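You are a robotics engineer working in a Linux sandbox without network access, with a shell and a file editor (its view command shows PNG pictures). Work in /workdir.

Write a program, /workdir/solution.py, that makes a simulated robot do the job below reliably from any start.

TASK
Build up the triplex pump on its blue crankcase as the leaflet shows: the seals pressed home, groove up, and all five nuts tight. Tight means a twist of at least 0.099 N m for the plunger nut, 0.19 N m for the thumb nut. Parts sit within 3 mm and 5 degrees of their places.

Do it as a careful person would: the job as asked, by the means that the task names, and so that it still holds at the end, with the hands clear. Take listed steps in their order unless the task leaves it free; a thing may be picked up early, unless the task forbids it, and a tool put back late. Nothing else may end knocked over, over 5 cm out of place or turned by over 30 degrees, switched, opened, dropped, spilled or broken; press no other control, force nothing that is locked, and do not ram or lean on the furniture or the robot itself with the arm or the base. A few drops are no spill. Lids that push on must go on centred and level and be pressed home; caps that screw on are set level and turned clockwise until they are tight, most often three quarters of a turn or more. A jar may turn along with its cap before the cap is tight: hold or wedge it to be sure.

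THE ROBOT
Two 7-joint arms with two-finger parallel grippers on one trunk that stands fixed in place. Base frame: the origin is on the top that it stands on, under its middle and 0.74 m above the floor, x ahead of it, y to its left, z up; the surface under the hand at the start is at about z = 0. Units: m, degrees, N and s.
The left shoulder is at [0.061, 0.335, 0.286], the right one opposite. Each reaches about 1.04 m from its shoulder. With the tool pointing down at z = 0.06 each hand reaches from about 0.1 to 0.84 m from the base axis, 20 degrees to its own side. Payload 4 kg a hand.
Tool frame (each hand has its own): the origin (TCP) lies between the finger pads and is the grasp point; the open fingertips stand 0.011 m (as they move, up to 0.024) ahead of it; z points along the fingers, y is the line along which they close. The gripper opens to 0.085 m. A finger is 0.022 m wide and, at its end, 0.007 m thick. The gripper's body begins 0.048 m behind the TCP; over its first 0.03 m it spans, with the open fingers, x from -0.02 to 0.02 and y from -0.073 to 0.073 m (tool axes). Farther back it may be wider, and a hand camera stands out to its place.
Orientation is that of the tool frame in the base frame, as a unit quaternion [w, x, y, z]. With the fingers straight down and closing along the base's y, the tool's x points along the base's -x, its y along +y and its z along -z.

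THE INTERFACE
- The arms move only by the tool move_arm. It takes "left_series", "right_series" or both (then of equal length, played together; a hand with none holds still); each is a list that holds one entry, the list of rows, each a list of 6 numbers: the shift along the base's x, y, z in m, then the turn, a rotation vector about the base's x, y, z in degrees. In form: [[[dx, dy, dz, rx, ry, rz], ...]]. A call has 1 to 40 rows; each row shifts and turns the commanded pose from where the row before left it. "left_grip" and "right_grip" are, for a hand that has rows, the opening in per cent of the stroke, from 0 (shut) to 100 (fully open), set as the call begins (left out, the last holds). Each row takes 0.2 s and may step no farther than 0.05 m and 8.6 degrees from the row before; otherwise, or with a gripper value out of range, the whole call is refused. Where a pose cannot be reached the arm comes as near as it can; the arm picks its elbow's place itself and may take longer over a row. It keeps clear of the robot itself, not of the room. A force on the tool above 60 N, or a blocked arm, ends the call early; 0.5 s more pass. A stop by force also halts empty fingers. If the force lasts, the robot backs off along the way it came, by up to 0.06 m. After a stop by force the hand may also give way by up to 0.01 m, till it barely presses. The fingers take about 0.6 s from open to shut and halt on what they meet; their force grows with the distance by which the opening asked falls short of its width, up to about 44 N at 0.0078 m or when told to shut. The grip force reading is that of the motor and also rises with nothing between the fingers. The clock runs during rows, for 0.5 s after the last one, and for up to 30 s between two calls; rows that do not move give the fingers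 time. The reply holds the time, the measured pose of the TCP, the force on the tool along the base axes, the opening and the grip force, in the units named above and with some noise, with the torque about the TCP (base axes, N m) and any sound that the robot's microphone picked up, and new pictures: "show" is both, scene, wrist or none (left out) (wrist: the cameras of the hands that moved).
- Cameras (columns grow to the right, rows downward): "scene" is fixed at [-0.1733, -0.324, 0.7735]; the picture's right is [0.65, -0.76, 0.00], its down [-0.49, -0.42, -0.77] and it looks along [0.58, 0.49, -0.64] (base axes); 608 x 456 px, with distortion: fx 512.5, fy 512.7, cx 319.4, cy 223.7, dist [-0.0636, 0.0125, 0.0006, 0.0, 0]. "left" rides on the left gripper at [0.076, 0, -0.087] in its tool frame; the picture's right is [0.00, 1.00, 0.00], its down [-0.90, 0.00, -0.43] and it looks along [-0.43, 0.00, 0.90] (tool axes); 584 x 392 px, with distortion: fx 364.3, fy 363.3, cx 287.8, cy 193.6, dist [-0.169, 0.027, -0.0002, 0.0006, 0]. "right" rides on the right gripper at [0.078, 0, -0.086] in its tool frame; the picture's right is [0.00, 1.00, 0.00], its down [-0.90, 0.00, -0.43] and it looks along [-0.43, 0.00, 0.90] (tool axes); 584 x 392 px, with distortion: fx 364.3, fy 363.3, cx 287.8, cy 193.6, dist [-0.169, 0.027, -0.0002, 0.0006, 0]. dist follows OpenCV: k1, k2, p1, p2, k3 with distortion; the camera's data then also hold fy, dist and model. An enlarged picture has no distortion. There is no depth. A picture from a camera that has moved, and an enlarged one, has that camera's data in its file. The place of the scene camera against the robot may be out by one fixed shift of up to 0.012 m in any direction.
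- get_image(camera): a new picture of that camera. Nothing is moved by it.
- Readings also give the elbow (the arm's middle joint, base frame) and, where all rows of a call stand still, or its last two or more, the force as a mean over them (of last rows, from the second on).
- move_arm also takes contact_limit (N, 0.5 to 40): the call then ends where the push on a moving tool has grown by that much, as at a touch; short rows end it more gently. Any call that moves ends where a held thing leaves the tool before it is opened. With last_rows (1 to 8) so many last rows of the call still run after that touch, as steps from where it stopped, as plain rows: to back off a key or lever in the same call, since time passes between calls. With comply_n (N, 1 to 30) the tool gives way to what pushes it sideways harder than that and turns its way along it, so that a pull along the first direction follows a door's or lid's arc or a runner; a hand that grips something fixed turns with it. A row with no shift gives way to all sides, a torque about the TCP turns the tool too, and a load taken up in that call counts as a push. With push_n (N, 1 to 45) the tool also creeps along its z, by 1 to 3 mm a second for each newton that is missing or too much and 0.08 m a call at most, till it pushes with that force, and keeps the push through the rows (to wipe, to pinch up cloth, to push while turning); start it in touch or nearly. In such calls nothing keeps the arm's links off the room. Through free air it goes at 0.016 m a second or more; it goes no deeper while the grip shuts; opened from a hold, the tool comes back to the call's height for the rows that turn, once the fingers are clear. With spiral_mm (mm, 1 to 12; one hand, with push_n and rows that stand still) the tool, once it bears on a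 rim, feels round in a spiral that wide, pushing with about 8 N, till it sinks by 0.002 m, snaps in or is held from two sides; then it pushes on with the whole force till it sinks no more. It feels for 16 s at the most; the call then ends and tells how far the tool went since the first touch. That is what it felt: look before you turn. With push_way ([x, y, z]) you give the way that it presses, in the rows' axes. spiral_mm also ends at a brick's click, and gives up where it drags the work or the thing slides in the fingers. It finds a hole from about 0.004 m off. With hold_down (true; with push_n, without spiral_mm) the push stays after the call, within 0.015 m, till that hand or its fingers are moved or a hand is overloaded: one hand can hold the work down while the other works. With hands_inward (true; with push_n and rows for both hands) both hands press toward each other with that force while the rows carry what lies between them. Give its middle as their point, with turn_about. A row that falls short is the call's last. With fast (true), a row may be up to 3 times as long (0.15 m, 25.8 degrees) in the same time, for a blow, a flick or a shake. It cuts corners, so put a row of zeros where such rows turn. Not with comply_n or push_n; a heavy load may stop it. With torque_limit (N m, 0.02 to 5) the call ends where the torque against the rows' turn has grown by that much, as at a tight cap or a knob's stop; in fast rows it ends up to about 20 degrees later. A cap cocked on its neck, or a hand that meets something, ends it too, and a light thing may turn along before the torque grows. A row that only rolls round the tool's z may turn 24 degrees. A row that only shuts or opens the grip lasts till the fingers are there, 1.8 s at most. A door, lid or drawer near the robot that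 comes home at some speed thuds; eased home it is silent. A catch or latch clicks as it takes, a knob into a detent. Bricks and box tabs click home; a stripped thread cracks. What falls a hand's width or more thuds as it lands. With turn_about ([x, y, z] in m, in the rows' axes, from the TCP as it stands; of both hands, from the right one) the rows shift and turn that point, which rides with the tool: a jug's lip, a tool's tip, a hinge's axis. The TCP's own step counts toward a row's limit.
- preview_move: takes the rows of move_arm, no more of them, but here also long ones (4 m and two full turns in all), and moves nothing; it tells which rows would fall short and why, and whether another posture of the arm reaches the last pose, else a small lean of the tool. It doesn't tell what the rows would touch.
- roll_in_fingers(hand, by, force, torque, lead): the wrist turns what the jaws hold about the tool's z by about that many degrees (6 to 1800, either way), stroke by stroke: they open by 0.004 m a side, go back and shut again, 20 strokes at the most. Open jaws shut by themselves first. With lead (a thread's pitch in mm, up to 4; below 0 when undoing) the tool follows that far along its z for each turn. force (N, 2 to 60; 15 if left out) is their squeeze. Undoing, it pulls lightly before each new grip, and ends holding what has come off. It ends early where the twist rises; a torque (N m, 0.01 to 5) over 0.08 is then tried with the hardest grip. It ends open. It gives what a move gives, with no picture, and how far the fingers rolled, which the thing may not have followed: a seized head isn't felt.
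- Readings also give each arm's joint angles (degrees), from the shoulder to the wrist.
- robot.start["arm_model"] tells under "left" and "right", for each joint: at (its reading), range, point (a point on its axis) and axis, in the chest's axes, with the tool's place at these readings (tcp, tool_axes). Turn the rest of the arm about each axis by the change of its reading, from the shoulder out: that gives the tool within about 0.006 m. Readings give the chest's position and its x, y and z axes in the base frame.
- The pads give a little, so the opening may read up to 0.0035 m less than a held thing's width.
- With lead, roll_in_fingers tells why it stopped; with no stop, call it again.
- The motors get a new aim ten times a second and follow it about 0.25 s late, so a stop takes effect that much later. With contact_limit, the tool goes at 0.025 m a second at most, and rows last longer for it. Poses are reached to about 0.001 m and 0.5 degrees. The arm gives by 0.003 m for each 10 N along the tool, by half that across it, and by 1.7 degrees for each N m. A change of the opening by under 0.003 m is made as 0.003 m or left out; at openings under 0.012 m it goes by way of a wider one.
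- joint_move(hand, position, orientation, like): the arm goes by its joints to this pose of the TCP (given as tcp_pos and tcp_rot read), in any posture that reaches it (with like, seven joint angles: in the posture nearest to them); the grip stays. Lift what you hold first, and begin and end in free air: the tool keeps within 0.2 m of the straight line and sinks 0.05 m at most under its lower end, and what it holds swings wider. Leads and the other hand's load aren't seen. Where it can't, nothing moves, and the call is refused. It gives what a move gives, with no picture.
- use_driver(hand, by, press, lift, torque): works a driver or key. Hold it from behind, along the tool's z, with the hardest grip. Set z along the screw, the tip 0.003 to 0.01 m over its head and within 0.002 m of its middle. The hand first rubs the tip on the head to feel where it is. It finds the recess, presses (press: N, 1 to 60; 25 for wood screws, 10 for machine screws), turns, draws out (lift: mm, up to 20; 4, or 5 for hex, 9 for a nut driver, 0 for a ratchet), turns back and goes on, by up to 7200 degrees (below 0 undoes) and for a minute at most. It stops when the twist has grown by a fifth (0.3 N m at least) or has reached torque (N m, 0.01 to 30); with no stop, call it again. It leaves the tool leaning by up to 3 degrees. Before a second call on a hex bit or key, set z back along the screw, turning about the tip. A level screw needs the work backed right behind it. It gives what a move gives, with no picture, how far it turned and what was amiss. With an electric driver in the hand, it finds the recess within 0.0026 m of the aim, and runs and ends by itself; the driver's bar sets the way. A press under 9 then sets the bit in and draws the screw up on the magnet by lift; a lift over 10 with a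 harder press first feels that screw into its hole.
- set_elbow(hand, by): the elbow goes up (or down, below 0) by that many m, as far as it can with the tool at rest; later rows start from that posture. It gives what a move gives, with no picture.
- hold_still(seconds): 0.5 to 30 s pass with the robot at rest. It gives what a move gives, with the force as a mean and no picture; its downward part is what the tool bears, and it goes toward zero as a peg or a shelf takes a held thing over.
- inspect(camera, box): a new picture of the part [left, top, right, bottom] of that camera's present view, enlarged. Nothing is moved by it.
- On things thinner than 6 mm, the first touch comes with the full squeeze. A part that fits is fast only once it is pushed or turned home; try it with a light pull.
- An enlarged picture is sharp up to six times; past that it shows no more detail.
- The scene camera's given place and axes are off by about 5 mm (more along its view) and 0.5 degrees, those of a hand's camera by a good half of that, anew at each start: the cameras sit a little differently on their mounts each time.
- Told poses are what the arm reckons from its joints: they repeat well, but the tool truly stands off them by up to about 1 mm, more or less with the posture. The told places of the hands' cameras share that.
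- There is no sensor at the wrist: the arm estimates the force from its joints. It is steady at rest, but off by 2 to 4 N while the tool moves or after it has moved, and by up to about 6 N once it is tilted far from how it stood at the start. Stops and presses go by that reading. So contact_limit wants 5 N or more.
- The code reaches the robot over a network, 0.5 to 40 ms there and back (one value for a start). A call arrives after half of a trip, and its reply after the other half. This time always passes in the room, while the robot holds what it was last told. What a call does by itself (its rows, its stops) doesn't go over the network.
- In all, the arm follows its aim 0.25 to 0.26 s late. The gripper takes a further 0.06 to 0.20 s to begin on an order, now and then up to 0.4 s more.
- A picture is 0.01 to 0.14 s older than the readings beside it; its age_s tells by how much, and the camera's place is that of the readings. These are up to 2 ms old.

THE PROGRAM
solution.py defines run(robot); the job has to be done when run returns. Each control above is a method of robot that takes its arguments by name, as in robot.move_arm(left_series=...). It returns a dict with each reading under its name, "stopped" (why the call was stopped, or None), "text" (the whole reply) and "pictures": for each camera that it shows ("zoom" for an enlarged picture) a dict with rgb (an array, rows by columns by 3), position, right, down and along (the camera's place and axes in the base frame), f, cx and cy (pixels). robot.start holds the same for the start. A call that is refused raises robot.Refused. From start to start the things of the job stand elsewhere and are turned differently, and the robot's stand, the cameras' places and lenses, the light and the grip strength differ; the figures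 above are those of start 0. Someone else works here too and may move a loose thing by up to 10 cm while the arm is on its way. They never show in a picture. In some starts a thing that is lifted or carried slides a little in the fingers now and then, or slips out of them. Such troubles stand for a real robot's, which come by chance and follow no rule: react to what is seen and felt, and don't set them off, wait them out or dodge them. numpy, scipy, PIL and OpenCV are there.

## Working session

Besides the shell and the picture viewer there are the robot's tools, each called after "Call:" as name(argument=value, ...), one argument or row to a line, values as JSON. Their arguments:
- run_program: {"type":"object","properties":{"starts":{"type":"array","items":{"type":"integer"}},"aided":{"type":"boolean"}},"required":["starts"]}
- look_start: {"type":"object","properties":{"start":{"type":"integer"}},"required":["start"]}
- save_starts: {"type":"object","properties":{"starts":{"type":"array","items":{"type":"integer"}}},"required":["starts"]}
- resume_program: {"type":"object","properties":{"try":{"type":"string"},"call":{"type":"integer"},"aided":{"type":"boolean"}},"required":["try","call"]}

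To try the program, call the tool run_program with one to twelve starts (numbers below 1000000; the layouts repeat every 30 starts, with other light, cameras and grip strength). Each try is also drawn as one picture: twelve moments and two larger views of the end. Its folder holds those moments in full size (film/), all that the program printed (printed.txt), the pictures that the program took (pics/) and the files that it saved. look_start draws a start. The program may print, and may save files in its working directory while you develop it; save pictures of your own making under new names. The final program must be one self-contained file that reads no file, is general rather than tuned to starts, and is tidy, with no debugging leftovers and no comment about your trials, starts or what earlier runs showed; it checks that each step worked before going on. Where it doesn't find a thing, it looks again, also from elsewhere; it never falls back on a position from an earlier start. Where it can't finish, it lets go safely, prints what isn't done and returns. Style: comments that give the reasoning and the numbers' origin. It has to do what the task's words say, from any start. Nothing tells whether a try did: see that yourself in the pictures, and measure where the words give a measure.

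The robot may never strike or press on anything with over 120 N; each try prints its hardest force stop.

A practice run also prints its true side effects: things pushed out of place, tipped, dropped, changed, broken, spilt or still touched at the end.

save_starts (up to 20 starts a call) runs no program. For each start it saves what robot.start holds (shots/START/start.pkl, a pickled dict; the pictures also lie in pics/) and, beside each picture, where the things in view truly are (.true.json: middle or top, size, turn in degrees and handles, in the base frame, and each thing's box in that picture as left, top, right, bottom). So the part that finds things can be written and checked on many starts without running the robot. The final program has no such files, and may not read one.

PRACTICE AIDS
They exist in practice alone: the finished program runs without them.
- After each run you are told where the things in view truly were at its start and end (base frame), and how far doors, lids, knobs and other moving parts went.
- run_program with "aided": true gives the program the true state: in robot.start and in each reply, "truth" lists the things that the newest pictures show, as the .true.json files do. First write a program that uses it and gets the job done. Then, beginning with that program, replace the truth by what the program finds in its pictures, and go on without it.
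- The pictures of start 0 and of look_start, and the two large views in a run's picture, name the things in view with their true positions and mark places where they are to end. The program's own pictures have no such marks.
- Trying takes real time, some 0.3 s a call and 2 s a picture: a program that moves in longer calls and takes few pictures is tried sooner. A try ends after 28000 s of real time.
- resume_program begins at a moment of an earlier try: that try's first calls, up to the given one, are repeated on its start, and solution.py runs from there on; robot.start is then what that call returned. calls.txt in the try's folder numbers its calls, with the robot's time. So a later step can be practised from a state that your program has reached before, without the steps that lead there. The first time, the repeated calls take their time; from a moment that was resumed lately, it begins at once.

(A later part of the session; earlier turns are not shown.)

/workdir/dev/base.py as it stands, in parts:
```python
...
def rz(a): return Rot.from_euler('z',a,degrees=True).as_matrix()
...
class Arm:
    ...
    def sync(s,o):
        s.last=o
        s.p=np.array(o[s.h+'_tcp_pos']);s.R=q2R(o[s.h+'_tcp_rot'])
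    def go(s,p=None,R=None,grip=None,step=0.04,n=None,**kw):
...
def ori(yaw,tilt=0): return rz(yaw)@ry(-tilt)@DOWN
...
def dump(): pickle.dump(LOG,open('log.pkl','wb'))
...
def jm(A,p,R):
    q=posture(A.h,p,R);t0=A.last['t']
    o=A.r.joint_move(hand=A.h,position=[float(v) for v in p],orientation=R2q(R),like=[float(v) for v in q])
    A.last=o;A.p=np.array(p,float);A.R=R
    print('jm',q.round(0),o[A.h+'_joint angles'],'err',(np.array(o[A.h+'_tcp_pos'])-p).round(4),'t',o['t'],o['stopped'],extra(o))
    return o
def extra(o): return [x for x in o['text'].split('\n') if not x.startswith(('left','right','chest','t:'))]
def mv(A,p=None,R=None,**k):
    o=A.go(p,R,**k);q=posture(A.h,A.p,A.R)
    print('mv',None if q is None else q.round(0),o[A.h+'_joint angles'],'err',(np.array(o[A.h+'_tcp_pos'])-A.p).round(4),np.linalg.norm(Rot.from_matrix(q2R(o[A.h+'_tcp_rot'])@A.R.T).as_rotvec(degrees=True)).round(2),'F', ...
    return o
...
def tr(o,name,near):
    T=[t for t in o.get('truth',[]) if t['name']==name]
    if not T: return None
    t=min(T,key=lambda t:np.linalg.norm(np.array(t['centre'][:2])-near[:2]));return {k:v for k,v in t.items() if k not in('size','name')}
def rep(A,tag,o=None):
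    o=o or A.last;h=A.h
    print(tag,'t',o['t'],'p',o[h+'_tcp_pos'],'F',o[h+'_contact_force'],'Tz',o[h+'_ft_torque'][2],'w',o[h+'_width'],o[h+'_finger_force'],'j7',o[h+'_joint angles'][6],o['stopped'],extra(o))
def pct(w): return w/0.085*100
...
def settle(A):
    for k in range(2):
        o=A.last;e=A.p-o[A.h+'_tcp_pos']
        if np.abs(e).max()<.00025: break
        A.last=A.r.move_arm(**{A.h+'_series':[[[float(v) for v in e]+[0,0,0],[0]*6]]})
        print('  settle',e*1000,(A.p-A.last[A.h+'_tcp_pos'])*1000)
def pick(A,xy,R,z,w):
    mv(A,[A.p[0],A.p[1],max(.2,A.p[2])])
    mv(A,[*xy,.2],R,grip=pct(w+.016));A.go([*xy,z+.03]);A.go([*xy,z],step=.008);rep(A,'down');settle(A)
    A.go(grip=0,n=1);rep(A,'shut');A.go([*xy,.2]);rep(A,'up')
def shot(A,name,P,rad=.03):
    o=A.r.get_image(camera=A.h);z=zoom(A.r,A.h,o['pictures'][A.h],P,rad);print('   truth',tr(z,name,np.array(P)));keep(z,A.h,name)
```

Call:
run_program(
  starts=[0],
  aided=true,
)

```text
start 0: the program ran to its end; ended at 185 s after 62 calls; force stops 0; side effects: none; picture: runs/007_start0/film.png
truly, at the start (base frame, m): ceramic plunger middle [0.279, 0.363, 0.02], turned 40.0 degrees; brass ring middle [0.251, -0.075, 0.005], turned 85.0 degrees; ceramic plunger middle [0.233, 0.307, 0.02], turned -107.0 degrees; brass ring middle [0.231, 0.149, 0.005], turned 119.0 degrees; ceramic plunger middle [0.386, 0.409, 0.02], turned -109.0 degrees; brass ring middle [0.479, 0.114, 0.005], turned 120.0 degrees; pump manifold middle [0.419, -0.087, 0.028], turned 81.0 degrees; plunger nut middle [0.368, 0.367, 0.007], turned 133.0 degrees; plunger seal middle [0.304, -0.054, 0.005], turned 49.0 degrees; plunger nut middle [0.299, 0.431, 0.007], turned 80.0 degrees; plunger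 seal middle [0.491, 0.198, 0.005], turned -47.0 degrees; plunger nut middle [0.479, 0.311, 0.007], turned -132.0 degrees; plunger seal middle [0.343, -0.185, 0.005], turned -57.0 degrees; thumb nut middle [0.472, 0.45, 0.007], turned -107.0 degrees; leaflet middle [0.629, 0.17, 0.133], turned -90.0 degrees; push pin middle [0.347, -0.235, 0.016], turned -90.0 degrees
truly, at the end (base frame, m): ceramic plunger middle [0.279, 0.363, 0.02], turned 40.0 degrees; brass ring middle [0.251, -0.075, 0.005], turned 85.0 degrees; ceramic plunger middle [0.233, 0.307, 0.02], turned -107.0 degrees; brass ring middle [0.231, 0.149, 0.005], turned 119.0 degrees; ceramic plunger middle [0.36, 0.17, 0.068], turned -161.0 degrees; brass ring middle [0.479, 0.114, 0.005], turned 120.0 degrees; pump manifold middle [0.419, -0.087, 0.028], turned 81.0 degrees; plunger nut middle [0.36, 0.17, 0.097], turned 134.0 degrees; plunger seal middle [0.304, -0.054, 0.005], turned 49.0 degrees; plunger nut middle [0.299, 0.431, 0.007], turned 80.0 degrees; plunger seal middle [0.491, 0.198, 0.005], turned -47.0 degrees; plunger seal middle [0.343, -0.185, 0.005], turned -57.0 degrees; thumb nut middle [0.472, 0.45, 0.007], turned -107.0 degrees; leaflet middle [0.629, 0.17, 0.133], turned -90.0 degrees; push pin middle [0.347, -0.315, 0.016], turned -90.0 degrees; push pin middle [0.347, -0.275, 0.016], turned -90.0 degrees
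9.6, 117.9, 18.2, 54.6, 76.5] err [ 0.0001  0.0008 -0.0003] 0.23 F [-1.8, 1.1, 0.3] t 44.6 None []
down t 47.2 p [0.3689, 0.3673, 0.0259] F [-0.9, 1.7, 0.3] Tz -0.05 w 0.0328 0.0 j7 47.1 None []
  settle [-0.2 -0.3  0.3] [-0.4 -0.5 -0.1]
  settle [-0.4 -0.5 -0.1] [ 0.  -0.2 -0.1]
shut t 50.1 p [0.3687, 0.3671, 0.0261] F [-0.8, 2.0, -1.2] Tz -0.04 w 0.0156 43.6 j7 47.3 None []
up t 51.6 p [0.3684, 0.3666, 0.2002] F [-1.7, 2.2, -1.5] Tz -0.15 w 0.0156 44.2 j7 76.5 None []
   truth {'centre': [0.368, 0.367, 0.18], 'yaw': 133.0, 'tilt': 0, 'foot_top_z': [0.174, 0.187]}
mv [ 28.  12.   0. 115.   0.  53.  62.] [-15.4, 21.0, -56.2, 113.1, 21.2, 56.8, 39.3] err [-0.0003  0.     -0.0003] 0.46 F [-1.6, 1.9, -1.5] t 53.2 None []
mv [ 28.  19.   0. 121.  -0.  40.  62.] [-8.6, 27.3, -49.3, 119.4, 29.3, 45.9, 31.7] err [-0.0005 -0.0003  0.0003] 0.41 F [-2.2, 1.1, -0.4] t 54.1 None []
  settle [ 0.5  0.3 -0.3] [-0.1 -0.6 -0.2]
  settle [-0.1 -0.6 -0.2] [-0.1  1.  -0.3]
   truth {'centre': [0.36, 0.169, 0.116], 'yaw': 133.0, 'tilt': 0, 'foot_top_z': [0.109, 0.122]}
nut on t 58.4 p [0.3606, 0.1697, 0.1217] F [-0.4, 2.1, -0.9] Tz 0.06 w 0.0156 43.5 j7 28.9 stopped in row 10 (left hand): the force on the tool changed by as much as was asked; the commanded pose now lies on the row's line, as far along as the tool got ["stopped in row 10 (left hand): the force on the tool changed by as much as was asked; the commanded pose now lies on the row's line, as far along as the tool got"]
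   truth {'centre': [0.36, 0.17, 0.102], 'yaw': 133.0, 'tilt': 0, 'foot_top_z': [0.095, 0.108]}
roll t 89.7 p [0.3607, 0.1699, 0.1209] F [-1.0, 1.7, -0.6] Tz -0.2 w 0.0248 0.0 j7 33.9 None ['fingers rolled: 360.0', 'strokes: 4']
   truth {'centre': [0.36, 0.17, 0.101], 'yaw': 134.0, 'tilt': 0, 'foot_top_z': [0.094, 0.107]}
roll t 121.7 p [0.3604, 0.1703, 0.1195] F [-1.4, 1.1, -2.0] Tz 0.02 w 0.0248 0.2 j7 36.5 None ['fingers rolled: 360.0', 'strokes: 4']
   truth {'centre': [0.36, 0.17, 0.099], 'yaw': 134.0, 'tilt': 0, 'foot_top_z': [0.093, 0.106]}
roll t 153.4 p [0.3603, 0.1698, 0.1191] F [-1.2, 2.7, -0.8] Tz -0.07 w 0.0248 0.1 j7 37.4 None ['fingers rolled: 360.0', 'strokes: 4']
   truth {'centre': [0.36, 0.17, 0.098], 'yaw': 135.0, 'tilt': 0, 'foot_top_z': [0.092, 0.105]}
roll t 185.4 p [0.3603, 0.1701, 0.1182] F [-1.5, 2.6, -0.3] Tz 0.07 w 0.0248 0.0 j7 39.0 None ['fingers rolled: 360.0', 'strokes: 4']
   truth {'centre': [0.36, 0.17, 0.097], 'yaw': 134.0, 'tilt': 0, 'foot_top_z': [0.09, 0.103]}
```

```bash
cd /workdir; cut -c1-330 runs/007_start0/printed.txt | grep -v '^mv' | head -40
```

```text
jm [ -4.   6.   0. 112.  -0.  63.   4.] [0.3, 5.7, 4.4, 111.8, -0.4, 62.7, 3.9] err [0.0003 0.0001 0.0002] t 11.8 None []
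table t 17.6 p [0.4205, 0.3601, 0.0239] F [-2.5, 1.3, 0.4] Tz -0.19 w 0.0 34.0 j7 5.6 stopped in row 11 (left hand): the force on the tool changed by as much as was asked; the commanded pose now lies on the row's line, as far along as the tool got ["stopped in row 11 (left hand): the force on the tool changed by as much as was a
off t 18.3 p [0.4204, 0.3603, 0.0289] F [-2.1, 1.5, -0.6] Tz -0.12 w 0.0 33.5 j7 5.5 None []
down t 27.7 p [0.3864, 0.409, 0.0482] F [-1.6, 2.7, 0.1] Tz -0.01 w 0.034 0.0 j7 25.5 None []
  settle [0.3 0.  0.8] [ 0.4  0.3 -0.3]
  settle [ 0.4  0.3 -0.3] [-0.3 -0.3 -0.2]
shut t 30.6 p [0.387, 0.4093, 0.0492] F [-1.4, 1.8, 0.2] Tz -0.11 w 0.018 43.5 j7 25.6 None []
up t 31.9 p [0.3867, 0.4093, 0.2003] F [-3.2, 0.9, -2.3] Tz 0.06 w 0.018 44.3 j7 43.2 None []
   truth {'centre': [0.386, 0.41, 0.171], 'yaw': -109.0, 'tilt': 1, 'foot_top_z': [0.151, 0.191]}
  settle [-0.3 -0.7  0. ] [ 0.6  0.1 -0.4]
  settle [ 0.6  0.1 -0.4] [-1.1  0.1 -0.1]
   truth {'centre': [0.361, 0.171, 0.126], 'yaw': -154.0, 'tilt': 1, 'foot_top_z': [0.106, 0.146]}
in t 39.4 p [0.361, 0.1695, 0.1356] F [-2.3, 0.1, 0.2] Tz 0.01 w 0.018 44.3 j7 31.4 stopped in row 10 (left hand): the force on the tool changed by as much as was asked; the commanded pose now lies on the row's line, as far along as the tool got ["stopped in row 10 (left hand): the force on the tool changed by as much as was ask
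seat t 40.4 p [0.3609, 0.1695, 0.1355] F [-2.3, 2.0, 1.1] Tz 0.0 w 0.018 43.7 j7 31.3 stopped in row 2 (left hand): the force on the tool changed by as much as was asked; the commanded pose now lies on the row's line, as far along as the tool got ["stopped in row 2 (left hand): the force on the tool changed by as much as was ask
open t 41.3 p [0.361, 0.1695, 0.1355] F [-1.9, 2.3, 0.8] Tz 0.0 w 0.0296 0.2 j7 31.3 None []
   truth {'centre': [0.36, 0.17, 0.068], 'yaw': -161.0, 'tilt': 0, 'foot_top_z': [0.048, 0.088]}
down t 47.2 p [0.3689, 0.3673, 0.0259] F [-0.9, 1.7, 0.3] Tz -0.05 w 0.0328 0.0 j7 47.1 None []
  settle [-0.2 -0.3  0.3] [-0.4 -0.5 -0.1]
  settle [-0.4 -0.5 -0.1] [ 0.  -0.2 -0.1]
shut t 50.1 p [0.3687, 0.3671, 0.0261] F [-0.8, 2.0, -1.2] Tz -0.04 w 0.0156 43.6 j7 47.3 None []
up t 51.6 p [0.3684, 0.3666, 0.2002] F [-1.7, 2.2, -1.5] Tz -0.15 w 0.0156 44.2 j7 76.5 None []
   truth {'centre': [0.368, 0.367, 0.18], 'yaw': 133.0, 'tilt': 0, 'foot_top_z': [0.174, 0.187]}
  settle [ 0.5  0.3 -0.3] [-0.1 -0.6 -0.2]
  settle [-0.1 -0.6 -0.2] [-0.1  1.  -0.3]
   truth {'centre': [0.36, 0.169, 0.116], 'yaw': 133.0, 'tilt': 0, 'foot_top_z': [0.109, 0.122]}
nut on t 58.4 p [0.3606, 0.1697, 0.1217] F [-0.4, 2.1, -0.9] Tz 0.06 w 0.0156 43.5 j7 28.9 stopped in row 10 (left hand): the force on the tool changed by as much as was asked; the commanded pose now lies on the row's line, as far along as the tool got ["stopped in row 10 (left hand): the force on the tool changed by as much as 
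   truth {'centre': [0.36, 0.17, 0.102], 'yaw': 133.0, 'tilt': 0, 'foot_top_z': [0.095, 0.108]}
roll t 89.7 p [0.3607, 0.1699, 0.1209] F [-1.0, 1.7, -0.6] Tz -0.2 w 0.0248 0.0 j7 33.9 None ['fingers rolled: 360.0', 'strokes: 4']
   truth {'centre': [0.36, 0.17, 0.101], 'yaw': 134.0, 'tilt': 0, 'foot_top_z': [0.094, 0.107]}
roll t 121.7 p [0.3604, 0.1703, 0.1195] F [-1.4, 1.1, -2.0] Tz 0.02 w 0.0248 0.2 j7 36.5 None ['fingers rolled: 360.0', 'strokes: 4']
   truth {'centre': [0.36, 0.17, 0.099], 'yaw': 134.0, 'tilt': 0, 'foot_top_z': [0.093, 0.106]}
roll t 153.4 p [0.3603, 0.1698, 0.1191] F [-1.2, 2.7, -0.8] Tz -0.07 w 0.0248 0.1 j7 37.4 None ['fingers rolled: 360.0', 'strokes: 4']
   truth {'centre': [0.36, 0.17, 0.098], 'yaw': 135.0, 'tilt': 0, 'foot_top_z': [0.092, 0.105]}
roll t 185.4 p [0.3603, 0.1701, 0.1182] F [-1.5, 2.6, -0.3] Tz 0.07 w 0.0248 0.0 j7 39.0 None ['fingers rolled: 360.0', 'strokes: 4']
   truth {'centre': [0.36, 0.17, 0.097], 'yaw': 134.0, 'tilt': 0, 'foot_top_z': [0.09, 0.103]}
```

```bash
cd /workdir; python3 - <<'E'
s=open('dev/base.py').read()
s=s.replace("return [x for x in o['text'].split('\\n') if not x.startswith(('left','right','chest','t:'))]","return [x for x in o['text'].split('\\n') if not x.startswith(('left','right','chest','t:','stopped in'))]")
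s=s.replace("o[h+'_joint angles'][6],o['stopped'],extra(o))","o[h+'_joint angles'][2],o[h+'_joint angles'][6],(o['stopped'] or '')[:70],extra(o))")
s=s.replace("rep(A,'down');settle(A)","rep(A,'down')")
s+='''
def stroke(A,deg,dz=0,step=24,**k):
    n=int(np.ceil(abs(deg)/step))
    o=A.r.move_arm(**{A.h+'_series':[[[0,0,dz/n,0,0,-deg/n]]*n]},**k);A.last=o
    if o['stopped']: A.sync(o)
    else: A.p=A.p+[0,0,dz];A.R=rz(-deg)@A.R
    return o
'''
open('dev/base.py','w').write(s)
E
cat dev/base.py > solution.py; cat >> solution.py <<'E'
def run(robot):
    L=Arm(robot,'left');R=Arm(robot,'right')
    C=np.array([0.3605,0.17])
    R.go([0.3,-0.3,0.35])
    W=ori(-270)
    jm(L,[0.38,0.35,0.2],W)
    pick(L,[0.3867,0.409],W,0.049,.018)
    mv(L,[*C,.2],W);mv(L,[*C,.155])
    for k in range(5): L.go(n=1);print('still',(np.array(L.last['left_tcp_pos'])-L.p)*1000,L.last['left_tcp_rot'])
    L.go([*C,.1],step=.004,contact_limit=12);rep(L,'in')
    L.go([*C,.09],step=.004,contact_limit=8);rep(L,'seat')
    L.go(grip=pct(.03),n=1);rep(L,'open');mv(L,[*C,.16]);shot(L,'ceramic plunger',[*C,.09])
    pick(L,[0.3687,0.367],ori(-270),0.0282,.016)
    jm(L,[*C,.16],ori(-90));mv(L,[*C,.135])
    for k in range(5): L.go(n=1);print('still',(np.array(L.last['left_tcp_pos'])-L.p)*1000,L.last['left_tcp_rot'])
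    L.go([*C,.11],step=.002,contact_limit=6);rep(L,'nut on')
    L.p[:2]=C
    for k in range(5):
        try: stroke(L,240,-.00083,torque_limit=0.3)
        except robot.Refused as e: print(e);stroke(L,240,0,torque_limit=0.3)
        rep(L,'stroke')
        L.go(grip=pct(.024),n=1);rep(L,'open');stroke(L,-240);rep(L,'back');L.go(grip=pct(.0135),n=1);rep(L,'shut')
    shot(L,'plunger nut',[*C,.1],.02)
    for k in range(2):
        o=robot.roll_in_fingers(hand='left',by=900,force=20,torque=0.14,lead=1.25);L.sync(o);rep(L,'roll');shot(L,'plunger nut',[*C,.1],.02)
        if 'twist' in o['text'] or 'tight' in o['text']: break
    mv(L,[*C,.2]);jm(L,[*C,.2],W)
    pick(L,[0.4795,0.114],W,0.0255,.03)
    mv(L,[*C,.2]);mv(L,[*C,.135]);shot(L,'brass ring',[*C,.1]);L.go([*C,.065],step=.005,contact_limit=10);rep(L,'ring')
    L.go(grip=pct(.04),n=1);mv(L,[*C,.15]);shot(L,'brass ring',[*C,.06])
    pick(L,[0.4915,0.198],W,0.0255,.028)
    mv(L,[*C,.2]);mv(L,[*C,.135]);shot(L,'plunger seal',[*C,.1]);L.go([*C,.075],step=.005,contact_limit=6);rep(L,'seal');shot(L,'plunger seal',[*C,.07])
    for f in (10,15,20,25):
        L.go([*C,.075],step=.003,contact_limit=f);rep(L,'seal %d'%f);shot(L,'plunger seal',[*C,.07])
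    L.go(grip=pct(.04),n=1);mv(L,[*C,.15]);shot(L,'plunger seal',[*C,.06])
    dump()
E
```

```text
(no output)
```

Call:
run_program(
  starts=[0],
  aided=true,
)

```text
start 0: the program ran to its end; ended at 226 s after 109 calls; force stops 0; side effects: none; picture: runs/008_start0/film.png
truly, at the start (base frame, m): ceramic plunger middle [0.279, 0.363, 0.02], turned 40.0 degrees; brass ring middle [0.251, -0.075, 0.005], turned 85.0 degrees; ceramic plunger middle [0.233, 0.307, 0.02], turned -107.0 degrees; brass ring middle [0.231, 0.149, 0.005], turned 119.0 degrees; ceramic plunger middle [0.386, 0.409, 0.02], turned -109.0 degrees; brass ring middle [0.479, 0.114, 0.005], turned 120.0 degrees; pump manifold middle [0.419, -0.087, 0.028], turned 81.0 degrees; plunger nut middle [0.368, 0.367, 0.007], turned 133.0 degrees; plunger seal middle [0.304, -0.054, 0.005], turned 49.0 degrees; plunger nut middle [0.299, 0.431, 0.007], turned 80.0 degrees; plunger seal middle [0.491, 0.198, 0.005], turned -47.0 degrees; plunger nut middle [0.479, 0.311, 0.007], turned -132.0 degrees; plunger seal middle [0.343, -0.185, 0.005], turned -57.0 degrees; thumb nut middle [0.472, 0.45, 0.007], turned -107.0 degrees; leaflet middle [0.629, 0.17, 0.133], turned -90.0 degrees; push pin middle [0.347, -0.235, 0.016], turned -90.0 degrees
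truly, at the end (base frame, m): ceramic plunger middle [0.279, 0.363, 0.02], turned 40.0 degrees; brass ring middle [0.251, -0.075, 0.005], turned 85.0 degrees; ceramic plunger middle [0.233, 0.307, 0.02], turned -107.0 degrees; brass ring middle [0.231, 0.149, 0.005], turned 119.0 degrees; ceramic plunger middle [0.36, 0.17, 0.068], turned -108.0 degrees; brass ring middle [0.36, 0.17, 0.053], turned 120.0 degrees; pump manifold middle [0.419, -0.087, 0.028], turned 81.0 degrees; plunger nut middle [0.36, 0.17, 0.094], turned -55.0 degrees; plunger seal middle [0.304, -0.054, 0.005], turned 49.0 degrees; plunger nut middle [0.299, 0.431, 0.007], turned 80.0 degrees; plunger seal middle [0.36, 0.17, 0.062], turned -47.0 degrees; plunger nut middle [0.479, 0.311, 0.007], turned -132.0 degrees; plunger seal middle [0.343, -0.185, 0.005], turned -57.0 degrees; thumb nut middle [0.472, 0.45, 0.007], turned -107.0 degrees; leaflet middle [0.629, 0.17, 0.133], turned -90.0 degrees; push pin middle [0.347, -0.315, 0.016], turned -90.0 degrees
20.0, 'tilt': 0, 'foot_top_z': [0.048, 0.058]}
mv [ 28.  12.   0. 115.   0.  53.  62.] [25.5, 12.1, -2.8, 114.7, 0.7, 53.2, 61.5] err [-0.0009  0.0001  0.    ] 0.16 F [-2.7, 2.0, -0.1] t 206.4 None []
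mv [17. 25.  0. 95. -0. 60. 73.] [16.3, 25.4, -0.6, 94.7, 0.1, 60.1, 72.9] err [ 0.0001  0.0003 -0.0011] 0.41 F [-0.5, 1.1, -1.0] t 207.7 None []
down t 210.3 p [0.4916, 0.1982, 0.0256] F [-1.8, 1.7, -0.6] Tz 0.02 w 0.0436 0.1 j7 0.1 73.3  []
shut t 211.4 p [0.4917, 0.1983, 0.0257] F [-1.8, 1.6, -0.6] Tz 0.02 w 0.0272 43.1 j7 0.1 73.3  []
up t 213.1 p [0.4911, 0.1981, 0.201] F [-1.4, 2.4, -0.1] Tz -0.15 w 0.0272 43.8 j7 0.6 73.3  []
mv [ 28.  12.   0. 115.   0.  53.  62.] [25.2, 12.1, -3.0, 114.6, 0.7, 53.3, 61.3] err [-0.0002  0.0005  0.0001] 0.23 F [-0.4, 0.7, 0.2] t 214.5 None []
mv [ 28.  19.   0. 121.  -0.  40.  62.] [25.3, 19.0, -3.1, 120.7, 1.5, 40.2, 60.4] err [-0.0005  0.0001 -0.0002] 0.23 F [-0.7, 2.0, -0.8] t 215.4 None []
   truth {'centre': [0.359, 0.17, 0.114], 'yaw': -47.0, 'tilt': 0, 'foot_top_z': [0.109, 0.119]}
seal t 218.6 p [0.3605, 0.1702, 0.0844] F [-0.7, 1.4, 2.4] Tz 0.06 w 0.0272 43.5 j7 -1.3 61.0 stopped in row 13 (left hand): the force on the tool changed by as muc []
   truth {'centre': [0.36, 0.17, 0.064], 'yaw': -47.0, 'tilt': 0, 'foot_top_z': [0.059, 0.068]}
seal 10 t 219.8 p [0.3608, 0.1702, 0.0844] F [-1.8, 1.4, 2.3] Tz 0.05 w 0.0272 43.9 j7 -1.4 60.9 stopped in row 3 (left hand): the force on the tool changed by as much []
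   truth {'centre': [0.36, 0.17, 0.064], 'yaw': -47.0, 'tilt': 0, 'foot_top_z': [0.059, 0.068]}
seal 15 t 221.2 p [0.3607, 0.1697, 0.0832] F [-3.0, 0.8, -2.1] Tz 0.01 w 0.0272 43.6 j7 -1.5 60.8 stopped in row 4 (left hand): the force on the tool changed by as much ['heard: snap']
   truth {'centre': [0.36, 0.17, 0.062], 'yaw': -47.0, 'tilt': 0, 'foot_top_z': [0.058, 0.067]}
seal 20 t 222.4 p [0.3606, 0.1697, 0.0831] F [-5.5, 1.9, 15.8] Tz 0.03 w 0.0272 43.8 j7 -1.5 60.7  []
   truth {'centre': [0.36, 0.17, 0.062], 'yaw': -47.0, 'tilt': 0, 'foot_top_z': [0.058, 0.067]}
seal 25 t 223.1 p [0.3606, 0.1697, 0.0831] F [-5.9, 2.1, 16.5] Tz 0.13 w 0.0272 44.1 j7 -1.4 60.6  []
   truth {'centre': [0.36, 0.17, 0.062], 'yaw': -47.0, 'tilt': 0, 'foot_top_z': [0.058, 0.067]}
mv [ 28.  17.   0. 119.  -0.  43.  62.] [25.9, 16.8, -2.4, 119.6, 1.1, 43.3, 60.6] err [-0.0004  0.0005  0.0016] 0.48 F [-1.5, 1.8, -0.2] t 225.5 None []
   truth {'centre': [0.36, 0.17, 0.062], 'yaw': -47.0, 'tilt': 0, 'foot_top_z': [0.058, 0.067]}
```

```bash
cd /workdir; cut -c1-250 runs/008_start0/printed.txt | grep -v '^mv' | head -56
```

```text
jm [ -4.  10.   0. 118.   0.  53.  94.] [-6.0, 9.8, -2.6, 117.6, 0.6, 52.7, 93.0] err [0.     0.0003 0.0004] t 16.3 None []
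down t 21.0 p [0.3869, 0.409, 0.0487] F [-1.7, 1.9, -0.5] Tz -0.08 w 0.0336 0.2 j7 1.9 106.0  []
shut t 22.1 p [0.387, 0.409, 0.0488] F [-1.3, 2.4, -0.8] Tz -0.1 w 0.0176 44.1 j7 1.9 106.0  []
up t 23.4 p [0.3858, 0.4089, 0.2004] F [-1.7, 0.7, -2.6] Tz -0.03 w 0.0176 43.1 j7 1.6 104.2  []
still [0.  0.1 0.2] [0.001, 0.708, -0.706, -0.001]
still [0.  0.2 0.2] [0.001, 0.708, -0.706, -0.001]
still [0.  0.1 0.3] [0.001, 0.708, -0.706, -0.001]
still [0.  0.1 0.3] [0.001, 0.708, -0.706, -0.001]
still [0.  0.1 0.3] [0.001, 0.708, -0.706, -0.001]
in t 33.3 p [0.3608, 0.1695, 0.1002] F [-2.4, -0.1, 0.1] Tz -0.07 w 0.0176 44.2 j7 -8.6 56.0  []
seat t 34.5 p [0.3605, 0.1695, 0.0968] F [-0.3, 0.5, -0.7] Tz -0.12 w 0.0176 43.3 j7 -8.4 55.6 stopped in row 3 (left hand): the force on the tool changed by as much []
open t 35.4 p [0.3604, 0.1699, 0.0966] F [-1.4, 2.6, -2.0] Tz -0.18 w 0.0304 0.1 j7 -8.4 55.6  []
   truth {'centre': [0.36, 0.17, 0.068], 'yaw': -108.0, 'tilt': 0, 'foot_top_z': [0.048, 0.088]}
down t 41.5 p [0.3681, 0.3678, 0.0279] F [-1.1, 3.4, -1.0] Tz -0.08 w 0.0304 0.1 j7 -0.6 96.2  []
shut t 42.6 p [0.368, 0.3678, 0.028] F [-1.2, 3.2, -0.7] Tz -0.08 w 0.016 44.1 j7 -0.6 96.2  []
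up t 44.2 p [0.3688, 0.3677, 0.2002] F [-0.9, 2.1, -1.4] Tz 0.1 w 0.016 43.7 j7 0.3 97.5  []
jm [  28.   16.    0.  118.    0.   45. -118.] [29.4, 16.1, 1.9, 118.4, -0.6, 45.6, -117.1] err [ 0.0005 -0.0002  0.0003] t 55.6 None []
still [-0.4 -0.2  0.4] [-0.001, 0.707, 0.707, 0.001]
still [-0.4 -0.1  0.4] [-0.001, 0.707, 0.707, 0.001]
still [-0.4 -0.1  0.4] [-0.001, 0.707, 0.707, 0.001]
still [-0.4 -0.1  0.4] [-0.001, 0.707, 0.707, 0.001]
still [-0.4 -0.1  0.4] [-0.001, 0.707, 0.707, 0.001]
nut on t 62.1 p [0.3605, 0.1698, 0.124] F [-1.9, 0.5, 0.1] Tz 0.14 w 0.016 43.3 j7 2.0 -116.8 stopped in row 9 (left hand): the force on the tool changed by as much []
stroke t 65.9 p [0.3607, 0.1703, 0.123] F [-2.5, 1.9, -0.7] Tz 0.0 w 0.016 43.7 j7 -86.9 57.8  []
open t 66.8 p [0.3609, 0.1704, 0.1231] F [-1.2, 2.4, -0.2] Tz 0.01 w 0.0248 0.1 j7 -86.8 57.9  []
back t 70.2 p [0.3603, 0.17, 0.1232] F [-2.2, 2.7, 0.4] Tz -0.07 w 0.0248 0.1 j7 79.6 -63.2  []
shut t 71.3 p [0.3606, 0.1701, 0.1232] F [-1.7, 3.0, 0.1] Tz -0.1 w 0.0156 17.2 j7 79.5 -63.2  []
stroke t 75.1 p [0.3608, 0.1704, 0.1229] F [-5.1, -0.3, 0.5] Tz -0.17 w 0.0156 16.3 j7 -87.1 58.3  []
open t 76.2 p [0.3607, 0.1702, 0.1218] F [-0.5, 1.7, -0.7] Tz -0.14 w 0.024 0.1 j7 -86.8 57.8  []
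back t 79.6 p [0.3607, 0.1699, 0.122] F [-2.6, 1.3, -0.7] Tz -0.02 w 0.024 0.1 j7 79.6 -62.9  []
shut t 80.7 p [0.3605, 0.1699, 0.122] F [-2.5, 1.9, 0.3] Tz -0.02 w 0.0156 16.3 j7 79.5 -63.0  []
stroke t 83.9 p [0.3609, 0.1705, 0.1218] F [-1.5, 0.9, -0.1] Tz -0.08 w 0.0156 16.0 j7 -86.9 57.9  []
open t 84.8 p [0.3605, 0.1701, 0.1205] F [-0.4, 1.3, -1.6] Tz -0.12 w 0.024 0.0 j7 -86.7 57.8  []
back t 88.0 p [0.3612, 0.1691, 0.1205] F [-1.4, 2.0, -0.6] Tz -0.08 w 0.024 0.1 j7 79.6 -62.9  []
shut t 89.1 p [0.3606, 0.1702, 0.1207] F [-1.6, 1.9, 0.1] Tz -0.12 w 0.016 17.2 j7 79.4 -62.7  []
stroke t 91.2 p [0.3609, 0.1702, 0.1201] F [-0.5, 0.6, 0.3] Tz 0.0 w 0.016 17.1 j7 30.5 -30.4 stopped in row 4 (left hand): the torque grew by the amount asked; the []
open t 92.5 p [0.3609, 0.1702, 0.12] F [-0.7, 0.3, 0.4] Tz 0.0 w 0.024 0.1 j7 30.5 -30.4  []
back t 96.1 p [0.3606, 0.1708, 0.1199] F [-2.4, 1.9, -0.9] Tz -0.06 w 0.024 0.0 j7 124.7 -175.3  []
shut t 97.0 p [0.3607, 0.1708, 0.1199] F [-2.6, 2.3, -0.5] Tz -0.06 w 0.0156 17.6 j7 124.6 -175.4  []
stroke t 102.0 p [0.3596, 0.1699, 0.118] F [-3.4, -2.0, 0.1] Tz -0.12 w 0.0156 16.7 j7 -25.5 -37.9  []
open t 102.9 p [0.3606, 0.1708, 0.1191] F [-1.2, 1.8, -0.3] Tz -0.07 w 0.024 0.1 j7 -25.5 -37.6  []
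back t 106.2 p [0.3608, 0.1695, 0.1196] F [-2.6, 2.3, 0.0] Tz 0.02 w 0.024 0.0 j7 124.8 -175.8  []
shut t 107.2 p [0.3604, 0.1702, 0.1185] F [-4.7, -1.1, 0.8] Tz 0.1 w 0.0156 17.1 j7 124.3 -175.4  []
   truth {'centre': [0.36, 0.17, 0.098], 'yaw': 8.0, 'tilt': 0, 'foot_top_z': [0.092, 0.105]}
roll t 168.1 p [0.3604, 0.17, 0.115] F [-1.1, 0.9, 0.3] Tz -0.09 w 0.0248 0.1 j7 48.7 -46.8  ['fingers rolled: 900.0', 'strokes: 6']
   truth {'centre': [0.36, 0.17, 0.095], 'yaw': -172.0, 'tilt': 0, 'foot_top_z': [0.089, 0.102]}
roll t 186.2 p [0.3605, 0.1705, 0.114] F [-1.9, 1.2, 0.7] Tz -0.14 w 0.0248 0.0 j7 -9.7 98.9 the twist at the wrist rose to the torque asked for ['fingers rolled: 223.0', 'strokes: 3', 'stopped: the twist at the wrist rose to the torque asked for']
   truth {'centre': [0.36, 0.17, 0.094], 'yaw': -55.0, 'tilt': 0, 'foot_top_z': [0.088, 0.101]}
jm [ 28.  12.   0. 115.   0.  53.  62.] [26.0, 12.1, -2.1, 114.6, 0.6, 53.2, 61.7] err [ 0.     -0.0001 -0.0002] t 190.0 None []
down t 194.6 p [0.4796, 0.1137, 0.0255] F [-0.8, 0.8, -1.7] Tz 0.22 w 0.0456 0.0 j7 -1.0 62.0  []
shut t 195.8 p [0.4795, 0.1138, 0.0252] F [-0.9, 1.1, -1.6] Tz 0.23 w 0.03 43.6 j7 -1.0 62.0  []
up t 197.4 p [0.4796, 0.1139, 0.2007] F [-3.3, 1.7, -0.8] Tz 0.03 w 0.03 43.8 j7 -1.2 62.5  []
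   truth {'centre': [0.36, 0.17, 0.115], 'yaw': 120.0, 'tilt': 0, 'foot_top_z': [0.11, 0.12]}
ring t 203.4 p [0.3607, 0.1699, 0.0734] F [-1.5, 1.0, 0.0] Tz 0.05 w 0.03 43.3 j7 -1.2 61.1 stopped in row 15 (left hand): the force on the tool changed by as muc []
   truth {'centre': [0.36, 0.17, 0.053], 'yaw': 120.0, 'tilt': 0, 'foot_top_z': [0.048, 0.058]}
down t 210.3 p [0.4916, 0.1982, 0.0256] F [-1.8, 1.7, -0.6] Tz 0.02 w 0.0436 0.1 j7 0.1 73.3  []
```

```bash
cd /workdir; cat dev/base.py > solution.py; cat >> solution.py <<'E'
def run(robot):
    o=robot.hold_still(seconds=.5);robot.start.update(o)
    L=Arm(robot,'left')
    C=np.array([0.3605,0.17]);W=ori(-270)
    L.go(R=W,grip=pct(.026),n=3);mv(L,[*C,.1165])
    for tq in (.14,.14,.2,.3,.45):
        o=robot.roll_in_fingers(hand='left',by=120,force=20,torque=tq,lead=1.25);L.sync(o);rep(L,'roll %.2f'%tq);z=robot.get_image(camera='left');print('    ',tr(z,'plunger nut',C)['yaw'])
    mv(L,[*C,.2]);jm(L,[.4195,-.087,.2],ori(-270-9));L.go(grip=pct(.066),n=2);rep(L,'before')
    L.go([.4195,-.087,.048],step=.02,contact_limit=10);L.go(grip=0,n=1);rep(L,'shut');L.go([.4195,-.087,.2]);L.go(n=3);rep(L,'up');shot(L,'pump manifold',L.p+[0,0,-.02],.07)
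    mv(L,[*C,.2],W);mv(L,[*C,.178]);shot(L,'pump manifold',L.p+[0,0,-.02],.09)
    L.go([*C,.09],step=.005,contact_limit=12);rep(L,'in');shot(L,'pump manifold',L.p+[0,0,-.02],.09)
    L.go([*C,.09],step=.005,contact_limit=20);rep(L,'in2');shot(L,'pump manifold',L.p+[0,0,-.02],.09)
    L.go(grip=pct(.06),n=1);mv(L,[*C,.2]);shot(L,'pump manifold',[*C,.1],.09)
    pick(L,[0.4725,0.45],W,0.0265,.026)
    S=C+[0,.078]
    jm(L,[*S,.2],ori(-180));mv(L,[*S,.156]);shot(L,'thumb nut',[*S,.125])
    L.go([*S,.13],step=.002,contact_limit=6);rep(L,'nut on');shot(L,'thumb nut',[*S,.125])
    for k in range(8):
        o=robot.roll_in_fingers(hand='left',by=720,force=15,torque=0.25,lead=1.25);L.sync(o);rep(L,'roll');shot(L,'thumb nut',[*S,.12],.03)
        if o['stopped']: break
    for tq in (.25,.35,.5,.8):
        o=robot.roll_in_fingers(hand='left',by=120,force=20,torque=tq,lead=1.25);L.sync(o);rep(L,'roll %.2f'%tq);z=robot.get_image(camera='left');print('    ',tr(z,'thumb nut',S)['yaw'])
    dump()
E
```

```text
(no output)
```

Call:
resume_program(
  try="008_start0",
  call=109,
  aided=true,
)

```text
start 0: the program ran to its end; ended at 576 s after 69 calls; force stops 0; side effects: tp manifold is still touched; picture: runs/009_start0/film.png
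truly, at the start (base frame, m): ceramic plunger middle [0.279, 0.363, 0.02], turned 40.0 degrees; brass ring middle [0.251, -0.075, 0.005], turned 85.0 degrees; ceramic plunger middle [0.233, 0.307, 0.02], turned -107.0 degrees; brass ring middle [0.231, 0.149, 0.005], turned 119.0 degrees; ceramic plunger middle [0.386, 0.409, 0.02], turned -109.0 degrees; brass ring middle [0.479, 0.114, 0.005], turned 120.0 degrees; pump manifold middle [0.419, -0.087, 0.028], turned 81.0 degrees; plunger nut middle [0.368, 0.367, 0.007], turned 133.0 degrees; plunger seal middle [0.304, -0.054, 0.005], turned 49.0 degrees; plunger nut middle [0.299, 0.431, 0.007], turned 80.0 degrees; plunger seal middle [0.491, 0.198, 0.005], turned -47.0 degrees; plunger nut middle [0.479, 0.311, 0.007], turned -132.0 degrees; plunger seal middle [0.343, -0.185, 0.005], turned -57.0 degrees; thumb nut middle [0.472, 0.45, 0.007], turned -107.0 degrees; leaflet middle [0.629, 0.17, 0.133], turned -90.0 degrees; push pin middle [0.347, -0.235, 0.016], turned -90.0 degrees
truly, at the end (base frame, m): ceramic plunger middle [0.279, 0.363, 0.02], turned 40.0 degrees; brass ring middle [0.251, -0.075, 0.005], turned 85.0 degrees; ceramic plunger middle [0.233, 0.307, 0.02], turned -107.0 degrees; brass ring middle [0.231, 0.149, 0.005], turned 119.0 degrees; brass ring middle [0.36, 0.17, 0.053], turned 120.0 degrees; pump manifold middle [0.36, 0.17, 0.086], turned 90.0 degrees; plunger seal middle [0.304, -0.054, 0.005], turned 49.0 degrees; plunger nut middle [0.299, 0.431, 0.007], turned 80.0 degrees; plunger nut middle [0.479, 0.311, 0.007], turned -132.0 degrees; plunger seal middle [0.343, -0.185, 0.005], turned -57.0 degrees; thumb nut middle [0.36, 0.248, 0.116], turned -42.0 degrees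; leaflet middle [0.629, 0.17, 0.133], turned -90.0 degrees; push pin middle [0.347, -0.315, 0.016], turned -90.0 degrees; push pin middle [0.347, -0.275, 0.016], turned -90.0 degrees; trigger spring middle [0.387, -0.275, 0.025], turned -90.0 degrees; push pin middle [0.347, -0.235, 0.016], turned -90.0 degrees
.  52. -15.] [15.3, 8.5, 0.5, 119.2, -0.2, 52.1, -14.9] err [ 0.0004 -0.0002  0.0003] t 336.8 None []
mv [ 15.  13.   0. 124.   0.  43. -15.] [15.2, 13.2, 0.4, 123.8, -0.3, 42.8, -14.8] err [-0.0002  0.0001  0.0002] 0.34 F [-1.4, 1.1, -0.3] t 337.7 None []
   truth {'centre': [0.359, 0.248, 0.136], 'yaw': -17.0, 'tilt': 0, 'foot_top_z': [0.129, 0.144]}
nut on t 340.1 p [0.3617, 0.2481, 0.1432] F [-0.1, 1.5, -0.4] Tz 0.18 w 0.0252 43.9 j7 0.4 -14.7 stopped in row 9 (left hand): the force on the tool changed by as much []
   truth {'centre': [0.36, 0.248, 0.123], 'yaw': -16.0, 'tilt': 0, 'foot_top_z': [0.116, 0.13]}
roll t 390.0 p [0.3608, 0.2478, 0.14] F [-2.9, 1.7, -0.5] Tz -0.2 w 0.038 0.0 j7 -73.3 116.4  ['fingers rolled: 720.0', 'strokes: 5']
   truth {'centre': [0.36, 0.248, 0.121], 'yaw': -16.0, 'tilt': 0, 'foot_top_z': [0.114, 0.128]}
roll t 448.9 p [0.3597, 0.2482, 0.1374] F [-1.2, 1.2, -0.8] Tz 0.0 w 0.038 0.0 j7 -73.3 115.6  ['fingers rolled: 720.0', 'strokes: 5']
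   truth {'centre': [0.36, 0.248, 0.118], 'yaw': -15.0, 'tilt': 0, 'foot_top_z': [0.111, 0.125]}
roll t 507.9 p [0.3607, 0.2481, 0.1343] F [-2.0, 1.6, -0.9] Tz 0.19 w 0.038 0.1 j7 -73.6 114.7  ['fingers rolled: 720.0', 'strokes: 5']
   truth {'centre': [0.36, 0.248, 0.116], 'yaw': -15.0, 'tilt': 0, 'foot_top_z': [0.109, 0.123]}
roll t 519.4 p [0.3606, 0.2481, 0.1335] F [-2.7, 2.1, 0.0] Tz -0.03 w 0.038 0.0 j7 -77.1 126.2 the twist at the wrist rose to the torque asked for ['fingers rolled: 11.0', 'strokes: 2', 'stopped: the twist at the wrist rose to the torque asked for']
   truth {'centre': [0.36, 0.248, 0.116], 'yaw': -31.0, 'tilt': 0, 'foot_top_z': [0.109, 0.123]}
roll 0.25 t 530.9 p [0.3608, 0.2483, 0.1328] F [-3.6, 2.2, -0.7] Tz 0.18 w 0.0376 0.1 j7 -78.1 130.2 the twist at the wrist rose to the torque asked for ['fingers rolled: 1.0', 'strokes: 2', 'stopped: the twist at the wrist rose to the torque asked for']
     -36.0
roll 0.35 t 542.7 p [0.3612, 0.2482, 0.1327] F [-1.5, 2.6, -0.4] Tz 0.22 w 0.0376 0.1 j7 -78.7 133.1 the twist at the wrist rose to the torque asked for ['fingers rolled: 2.0', 'strokes: 2', 'stopped: the twist at the wrist rose to the torque asked for']
     -38.0
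roll 0.50 t 559.1 p [0.3613, 0.2486, 0.1327] F [0.3, 2.3, 0.4] Tz 0.03 w 0.038 0.1 j7 -77.3 134.2  ['fingers rolled: 120.0', 'strokes: 2']
     -42.0
roll 0.80 t 575.7 p [0.3611, 0.2483, 0.1326] F [-1.7, 3.9, -0.3] Tz -0.01 w 0.038 0.1 j7 -75.9 135.0  ['fingers rolled: 120.0', 'strokes: 2']
     -42.0
```

```bash
cd /workdir; cut -c1-250 runs/009_start0/printed.txt | grep -v '^mv' | head -36
```

```text
roll 0.14 t 240.4 p [0.3607, 0.1706, 0.1168] F [-2.6, 1.4, -0.4] Tz 0.13 w 0.0248 0.1 j7 -7.2 73.1 the twist at the wrist rose to the torque asked for ['fingers rolled: 8.0', 'strokes: 2', 'stopped: the twist at the wrist rose to the torque asked for
     -58.0
roll 0.14 t 251.1 p [0.3608, 0.1705, 0.1168] F [-1.9, 2.2, -0.8] Tz 0.02 w 0.0248 0.0 j7 -7.9 74.0 the twist at the wrist rose to the torque asked for ['fingers rolled: 2.0', 'strokes: 2', 'stopped: the twist at the wrist rose to the torque asked for
     -60.0
roll 0.20 t 262.3 p [0.3606, 0.1701, 0.1167] F [-1.0, 2.5, -0.8] Tz 0.19 w 0.0248 0.2 j7 -9.4 76.9 the twist at the wrist rose to the torque asked for ['fingers rolled: 2.0', 'strokes: 2', 'stopped: the twist at the wrist rose to the torque asked for
     -62.0
roll 0.30 t 272.0 p [0.361, 0.1694, 0.1165] F [-2.1, 0.8, -1.1] Tz -0.09 w 0.0248 0.1 j7 -58.4 160.1  ['fingers rolled: 120.0', 'strokes: 2']
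     -64.0
roll 0.45 t 288.7 p [0.361, 0.1694, 0.1169] F [-1.7, 1.7, -0.3] Tz 0.04 w 0.0248 0.0 j7 -68.0 151.9  ['fingers rolled: 120.0', 'strokes: 2']
     -66.0
jm [49. 38.  0. 73.  0. 69. 50.] [48.1, 37.5, -2.1, 73.1, 1.6, 69.3, 48.7] err [-0.0006 -0.0003 -0.0003] t 296.1 None []
before t 297.4 p [0.419, -0.0873, 0.1997] F [-2.3, 2.1, -0.1] Tz 0.0 w 0.0664 0.0 j7 -2.1 48.8  []
shut t 305.6 p [0.4194, -0.0869, 0.0481] F [-1.3, 3.1, 0.3] Tz 0.08 w 0.042 43.5 j7 -1.5 48.7  []
up t 308.2 p [0.4194, -0.0872, 0.2001] F [-1.5, 1.6, -5.3] Tz -0.02 w 0.042 43.4 j7 -2.9 48.6  []
   truth {'centre': [0.419, -0.087, 0.18], 'yaw': 81.0, 'tilt': 0, 'foot_top_z': [0.152, 0.208]}
   truth {'centre': [0.361, 0.169, 0.158], 'yaw': 90.0, 'tilt': 0, 'foot_top_z': [0.129, 0.186]}
in t 315.6 p [0.361, 0.1698, 0.1058] F [-2.4, 3.7, -3.0] Tz 0.26 w 0.042 43.3 j7 1.1 63.1 stopped in row 17 (left hand): the force on the tool changed by as muc []
   truth {'centre': [0.36, 0.169, 0.086], 'yaw': 90.0, 'tilt': 0, 'foot_top_z': [0.058, 0.114]}
in2 t 316.9 p [0.361, 0.1699, 0.1058] F [-1.5, 3.0, -3.4] Tz 0.19 w 0.042 43.5 j7 0.9 63.0 stopped in row 4 (left hand): the force on the tool changed by as much []
   truth {'centre': [0.36, 0.169, 0.086], 'yaw': 90.0, 'tilt': 0, 'foot_top_z': [0.058, 0.114]}
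   truth {'centre': [0.36, 0.17, 0.086], 'yaw': 90.0, 'tilt': 0, 'foot_top_z': [0.058, 0.114]}
down t 326.2 p [0.4727, 0.4492, 0.0265] F [-1.3, 2.7, 0.8] Tz 0.15 w 0.0424 0.1 j7 8.1 115.8  []
shut t 328.1 p [0.4719, 0.4499, 0.0265] F [-1.4, 1.9, 0.2] Tz 0.14 w 0.0252 43.5 j7 8.0 116.0  []
up t 329.7 p [0.4716, 0.4499, 0.2005] F [-2.2, 1.7, -1.6] Tz 0.06 w 0.0252 43.9 j7 11.7 111.6  []
jm [ 15.   9.   0. 119.   0.  52. -15.] [15.3, 8.5, 0.5, 119.2, -0.2, 52.1, -14.9] err [ 0.0004 -0.0002  0.0003] t 336.8 None []
   truth {'centre': [0.359, 0.248, 0.136], 'yaw': -17.0, 'tilt': 0, 'foot_top_z': [0.129, 0.144]}
nut on t 340.1 p [0.3617, 0.2481, 0.1432] F [-0.1, 1.5, -0.4] Tz 0.18 w 0.0252 43.9 j7 0.4 -14.7 stopped in row 9 (left hand): the force on the tool changed by as much []
   truth {'centre': [0.36, 0.248, 0.123], 'yaw': -16.0, 'tilt': 0, 'foot_top_z': [0.116, 0.13]}
roll t 390.0 p [0.3608, 0.2478, 0.14] F [-2.9, 1.7, -0.5] Tz -0.2 w 0.038 0.0 j7 -73.3 116.4  ['fingers rolled: 720.0', 'strokes: 5']
   truth {'centre': [0.36, 0.248, 0.121], 'yaw': -16.0, 'tilt': 0, 'foot_top_z': [0.114, 0.128]}
roll t 448.9 p [0.3597, 0.2482, 0.1374] F [-1.2, 1.2, -0.8] Tz 0.0 w 0.038 0.0 j7 -73.3 115.6  ['fingers rolled: 720.0', 'strokes: 5']
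   truth {'centre': [0.36, 0.248, 0.118], 'yaw': -15.0, 'tilt': 0, 'foot_top_z': [0.111, 0.125]}
roll t 507.9 p [0.3607, 0.2481, 0.1343] F [-2.0, 1.6, -0.9] Tz 0.19 w 0.038 0.1 j7 -73.6 114.7  ['fingers rolled: 720.0', 'strokes: 5']
   truth {'centre': [0.36, 0.248, 0.116], 'yaw': -15.0, 'tilt': 0, 'foot_top_z': [0.109, 0.123]}
roll t 519.4 p [0.3606, 0.2481, 0.1335] F [-2.7, 2.1, 0.0] Tz -0.03 w 0.038 0.0 j7 -77.1 126.2 the twist at the wrist rose to the torque asked for ['fingers rolled: 11.0', 'strokes: 2', 'stopped: the twist at the wrist rose to the torque asked for']
   truth {'centre': [0.36, 0.248, 0.116], 'yaw': -31.0, 'tilt': 0, 'foot_top_z': [0.109, 0.123]}
```

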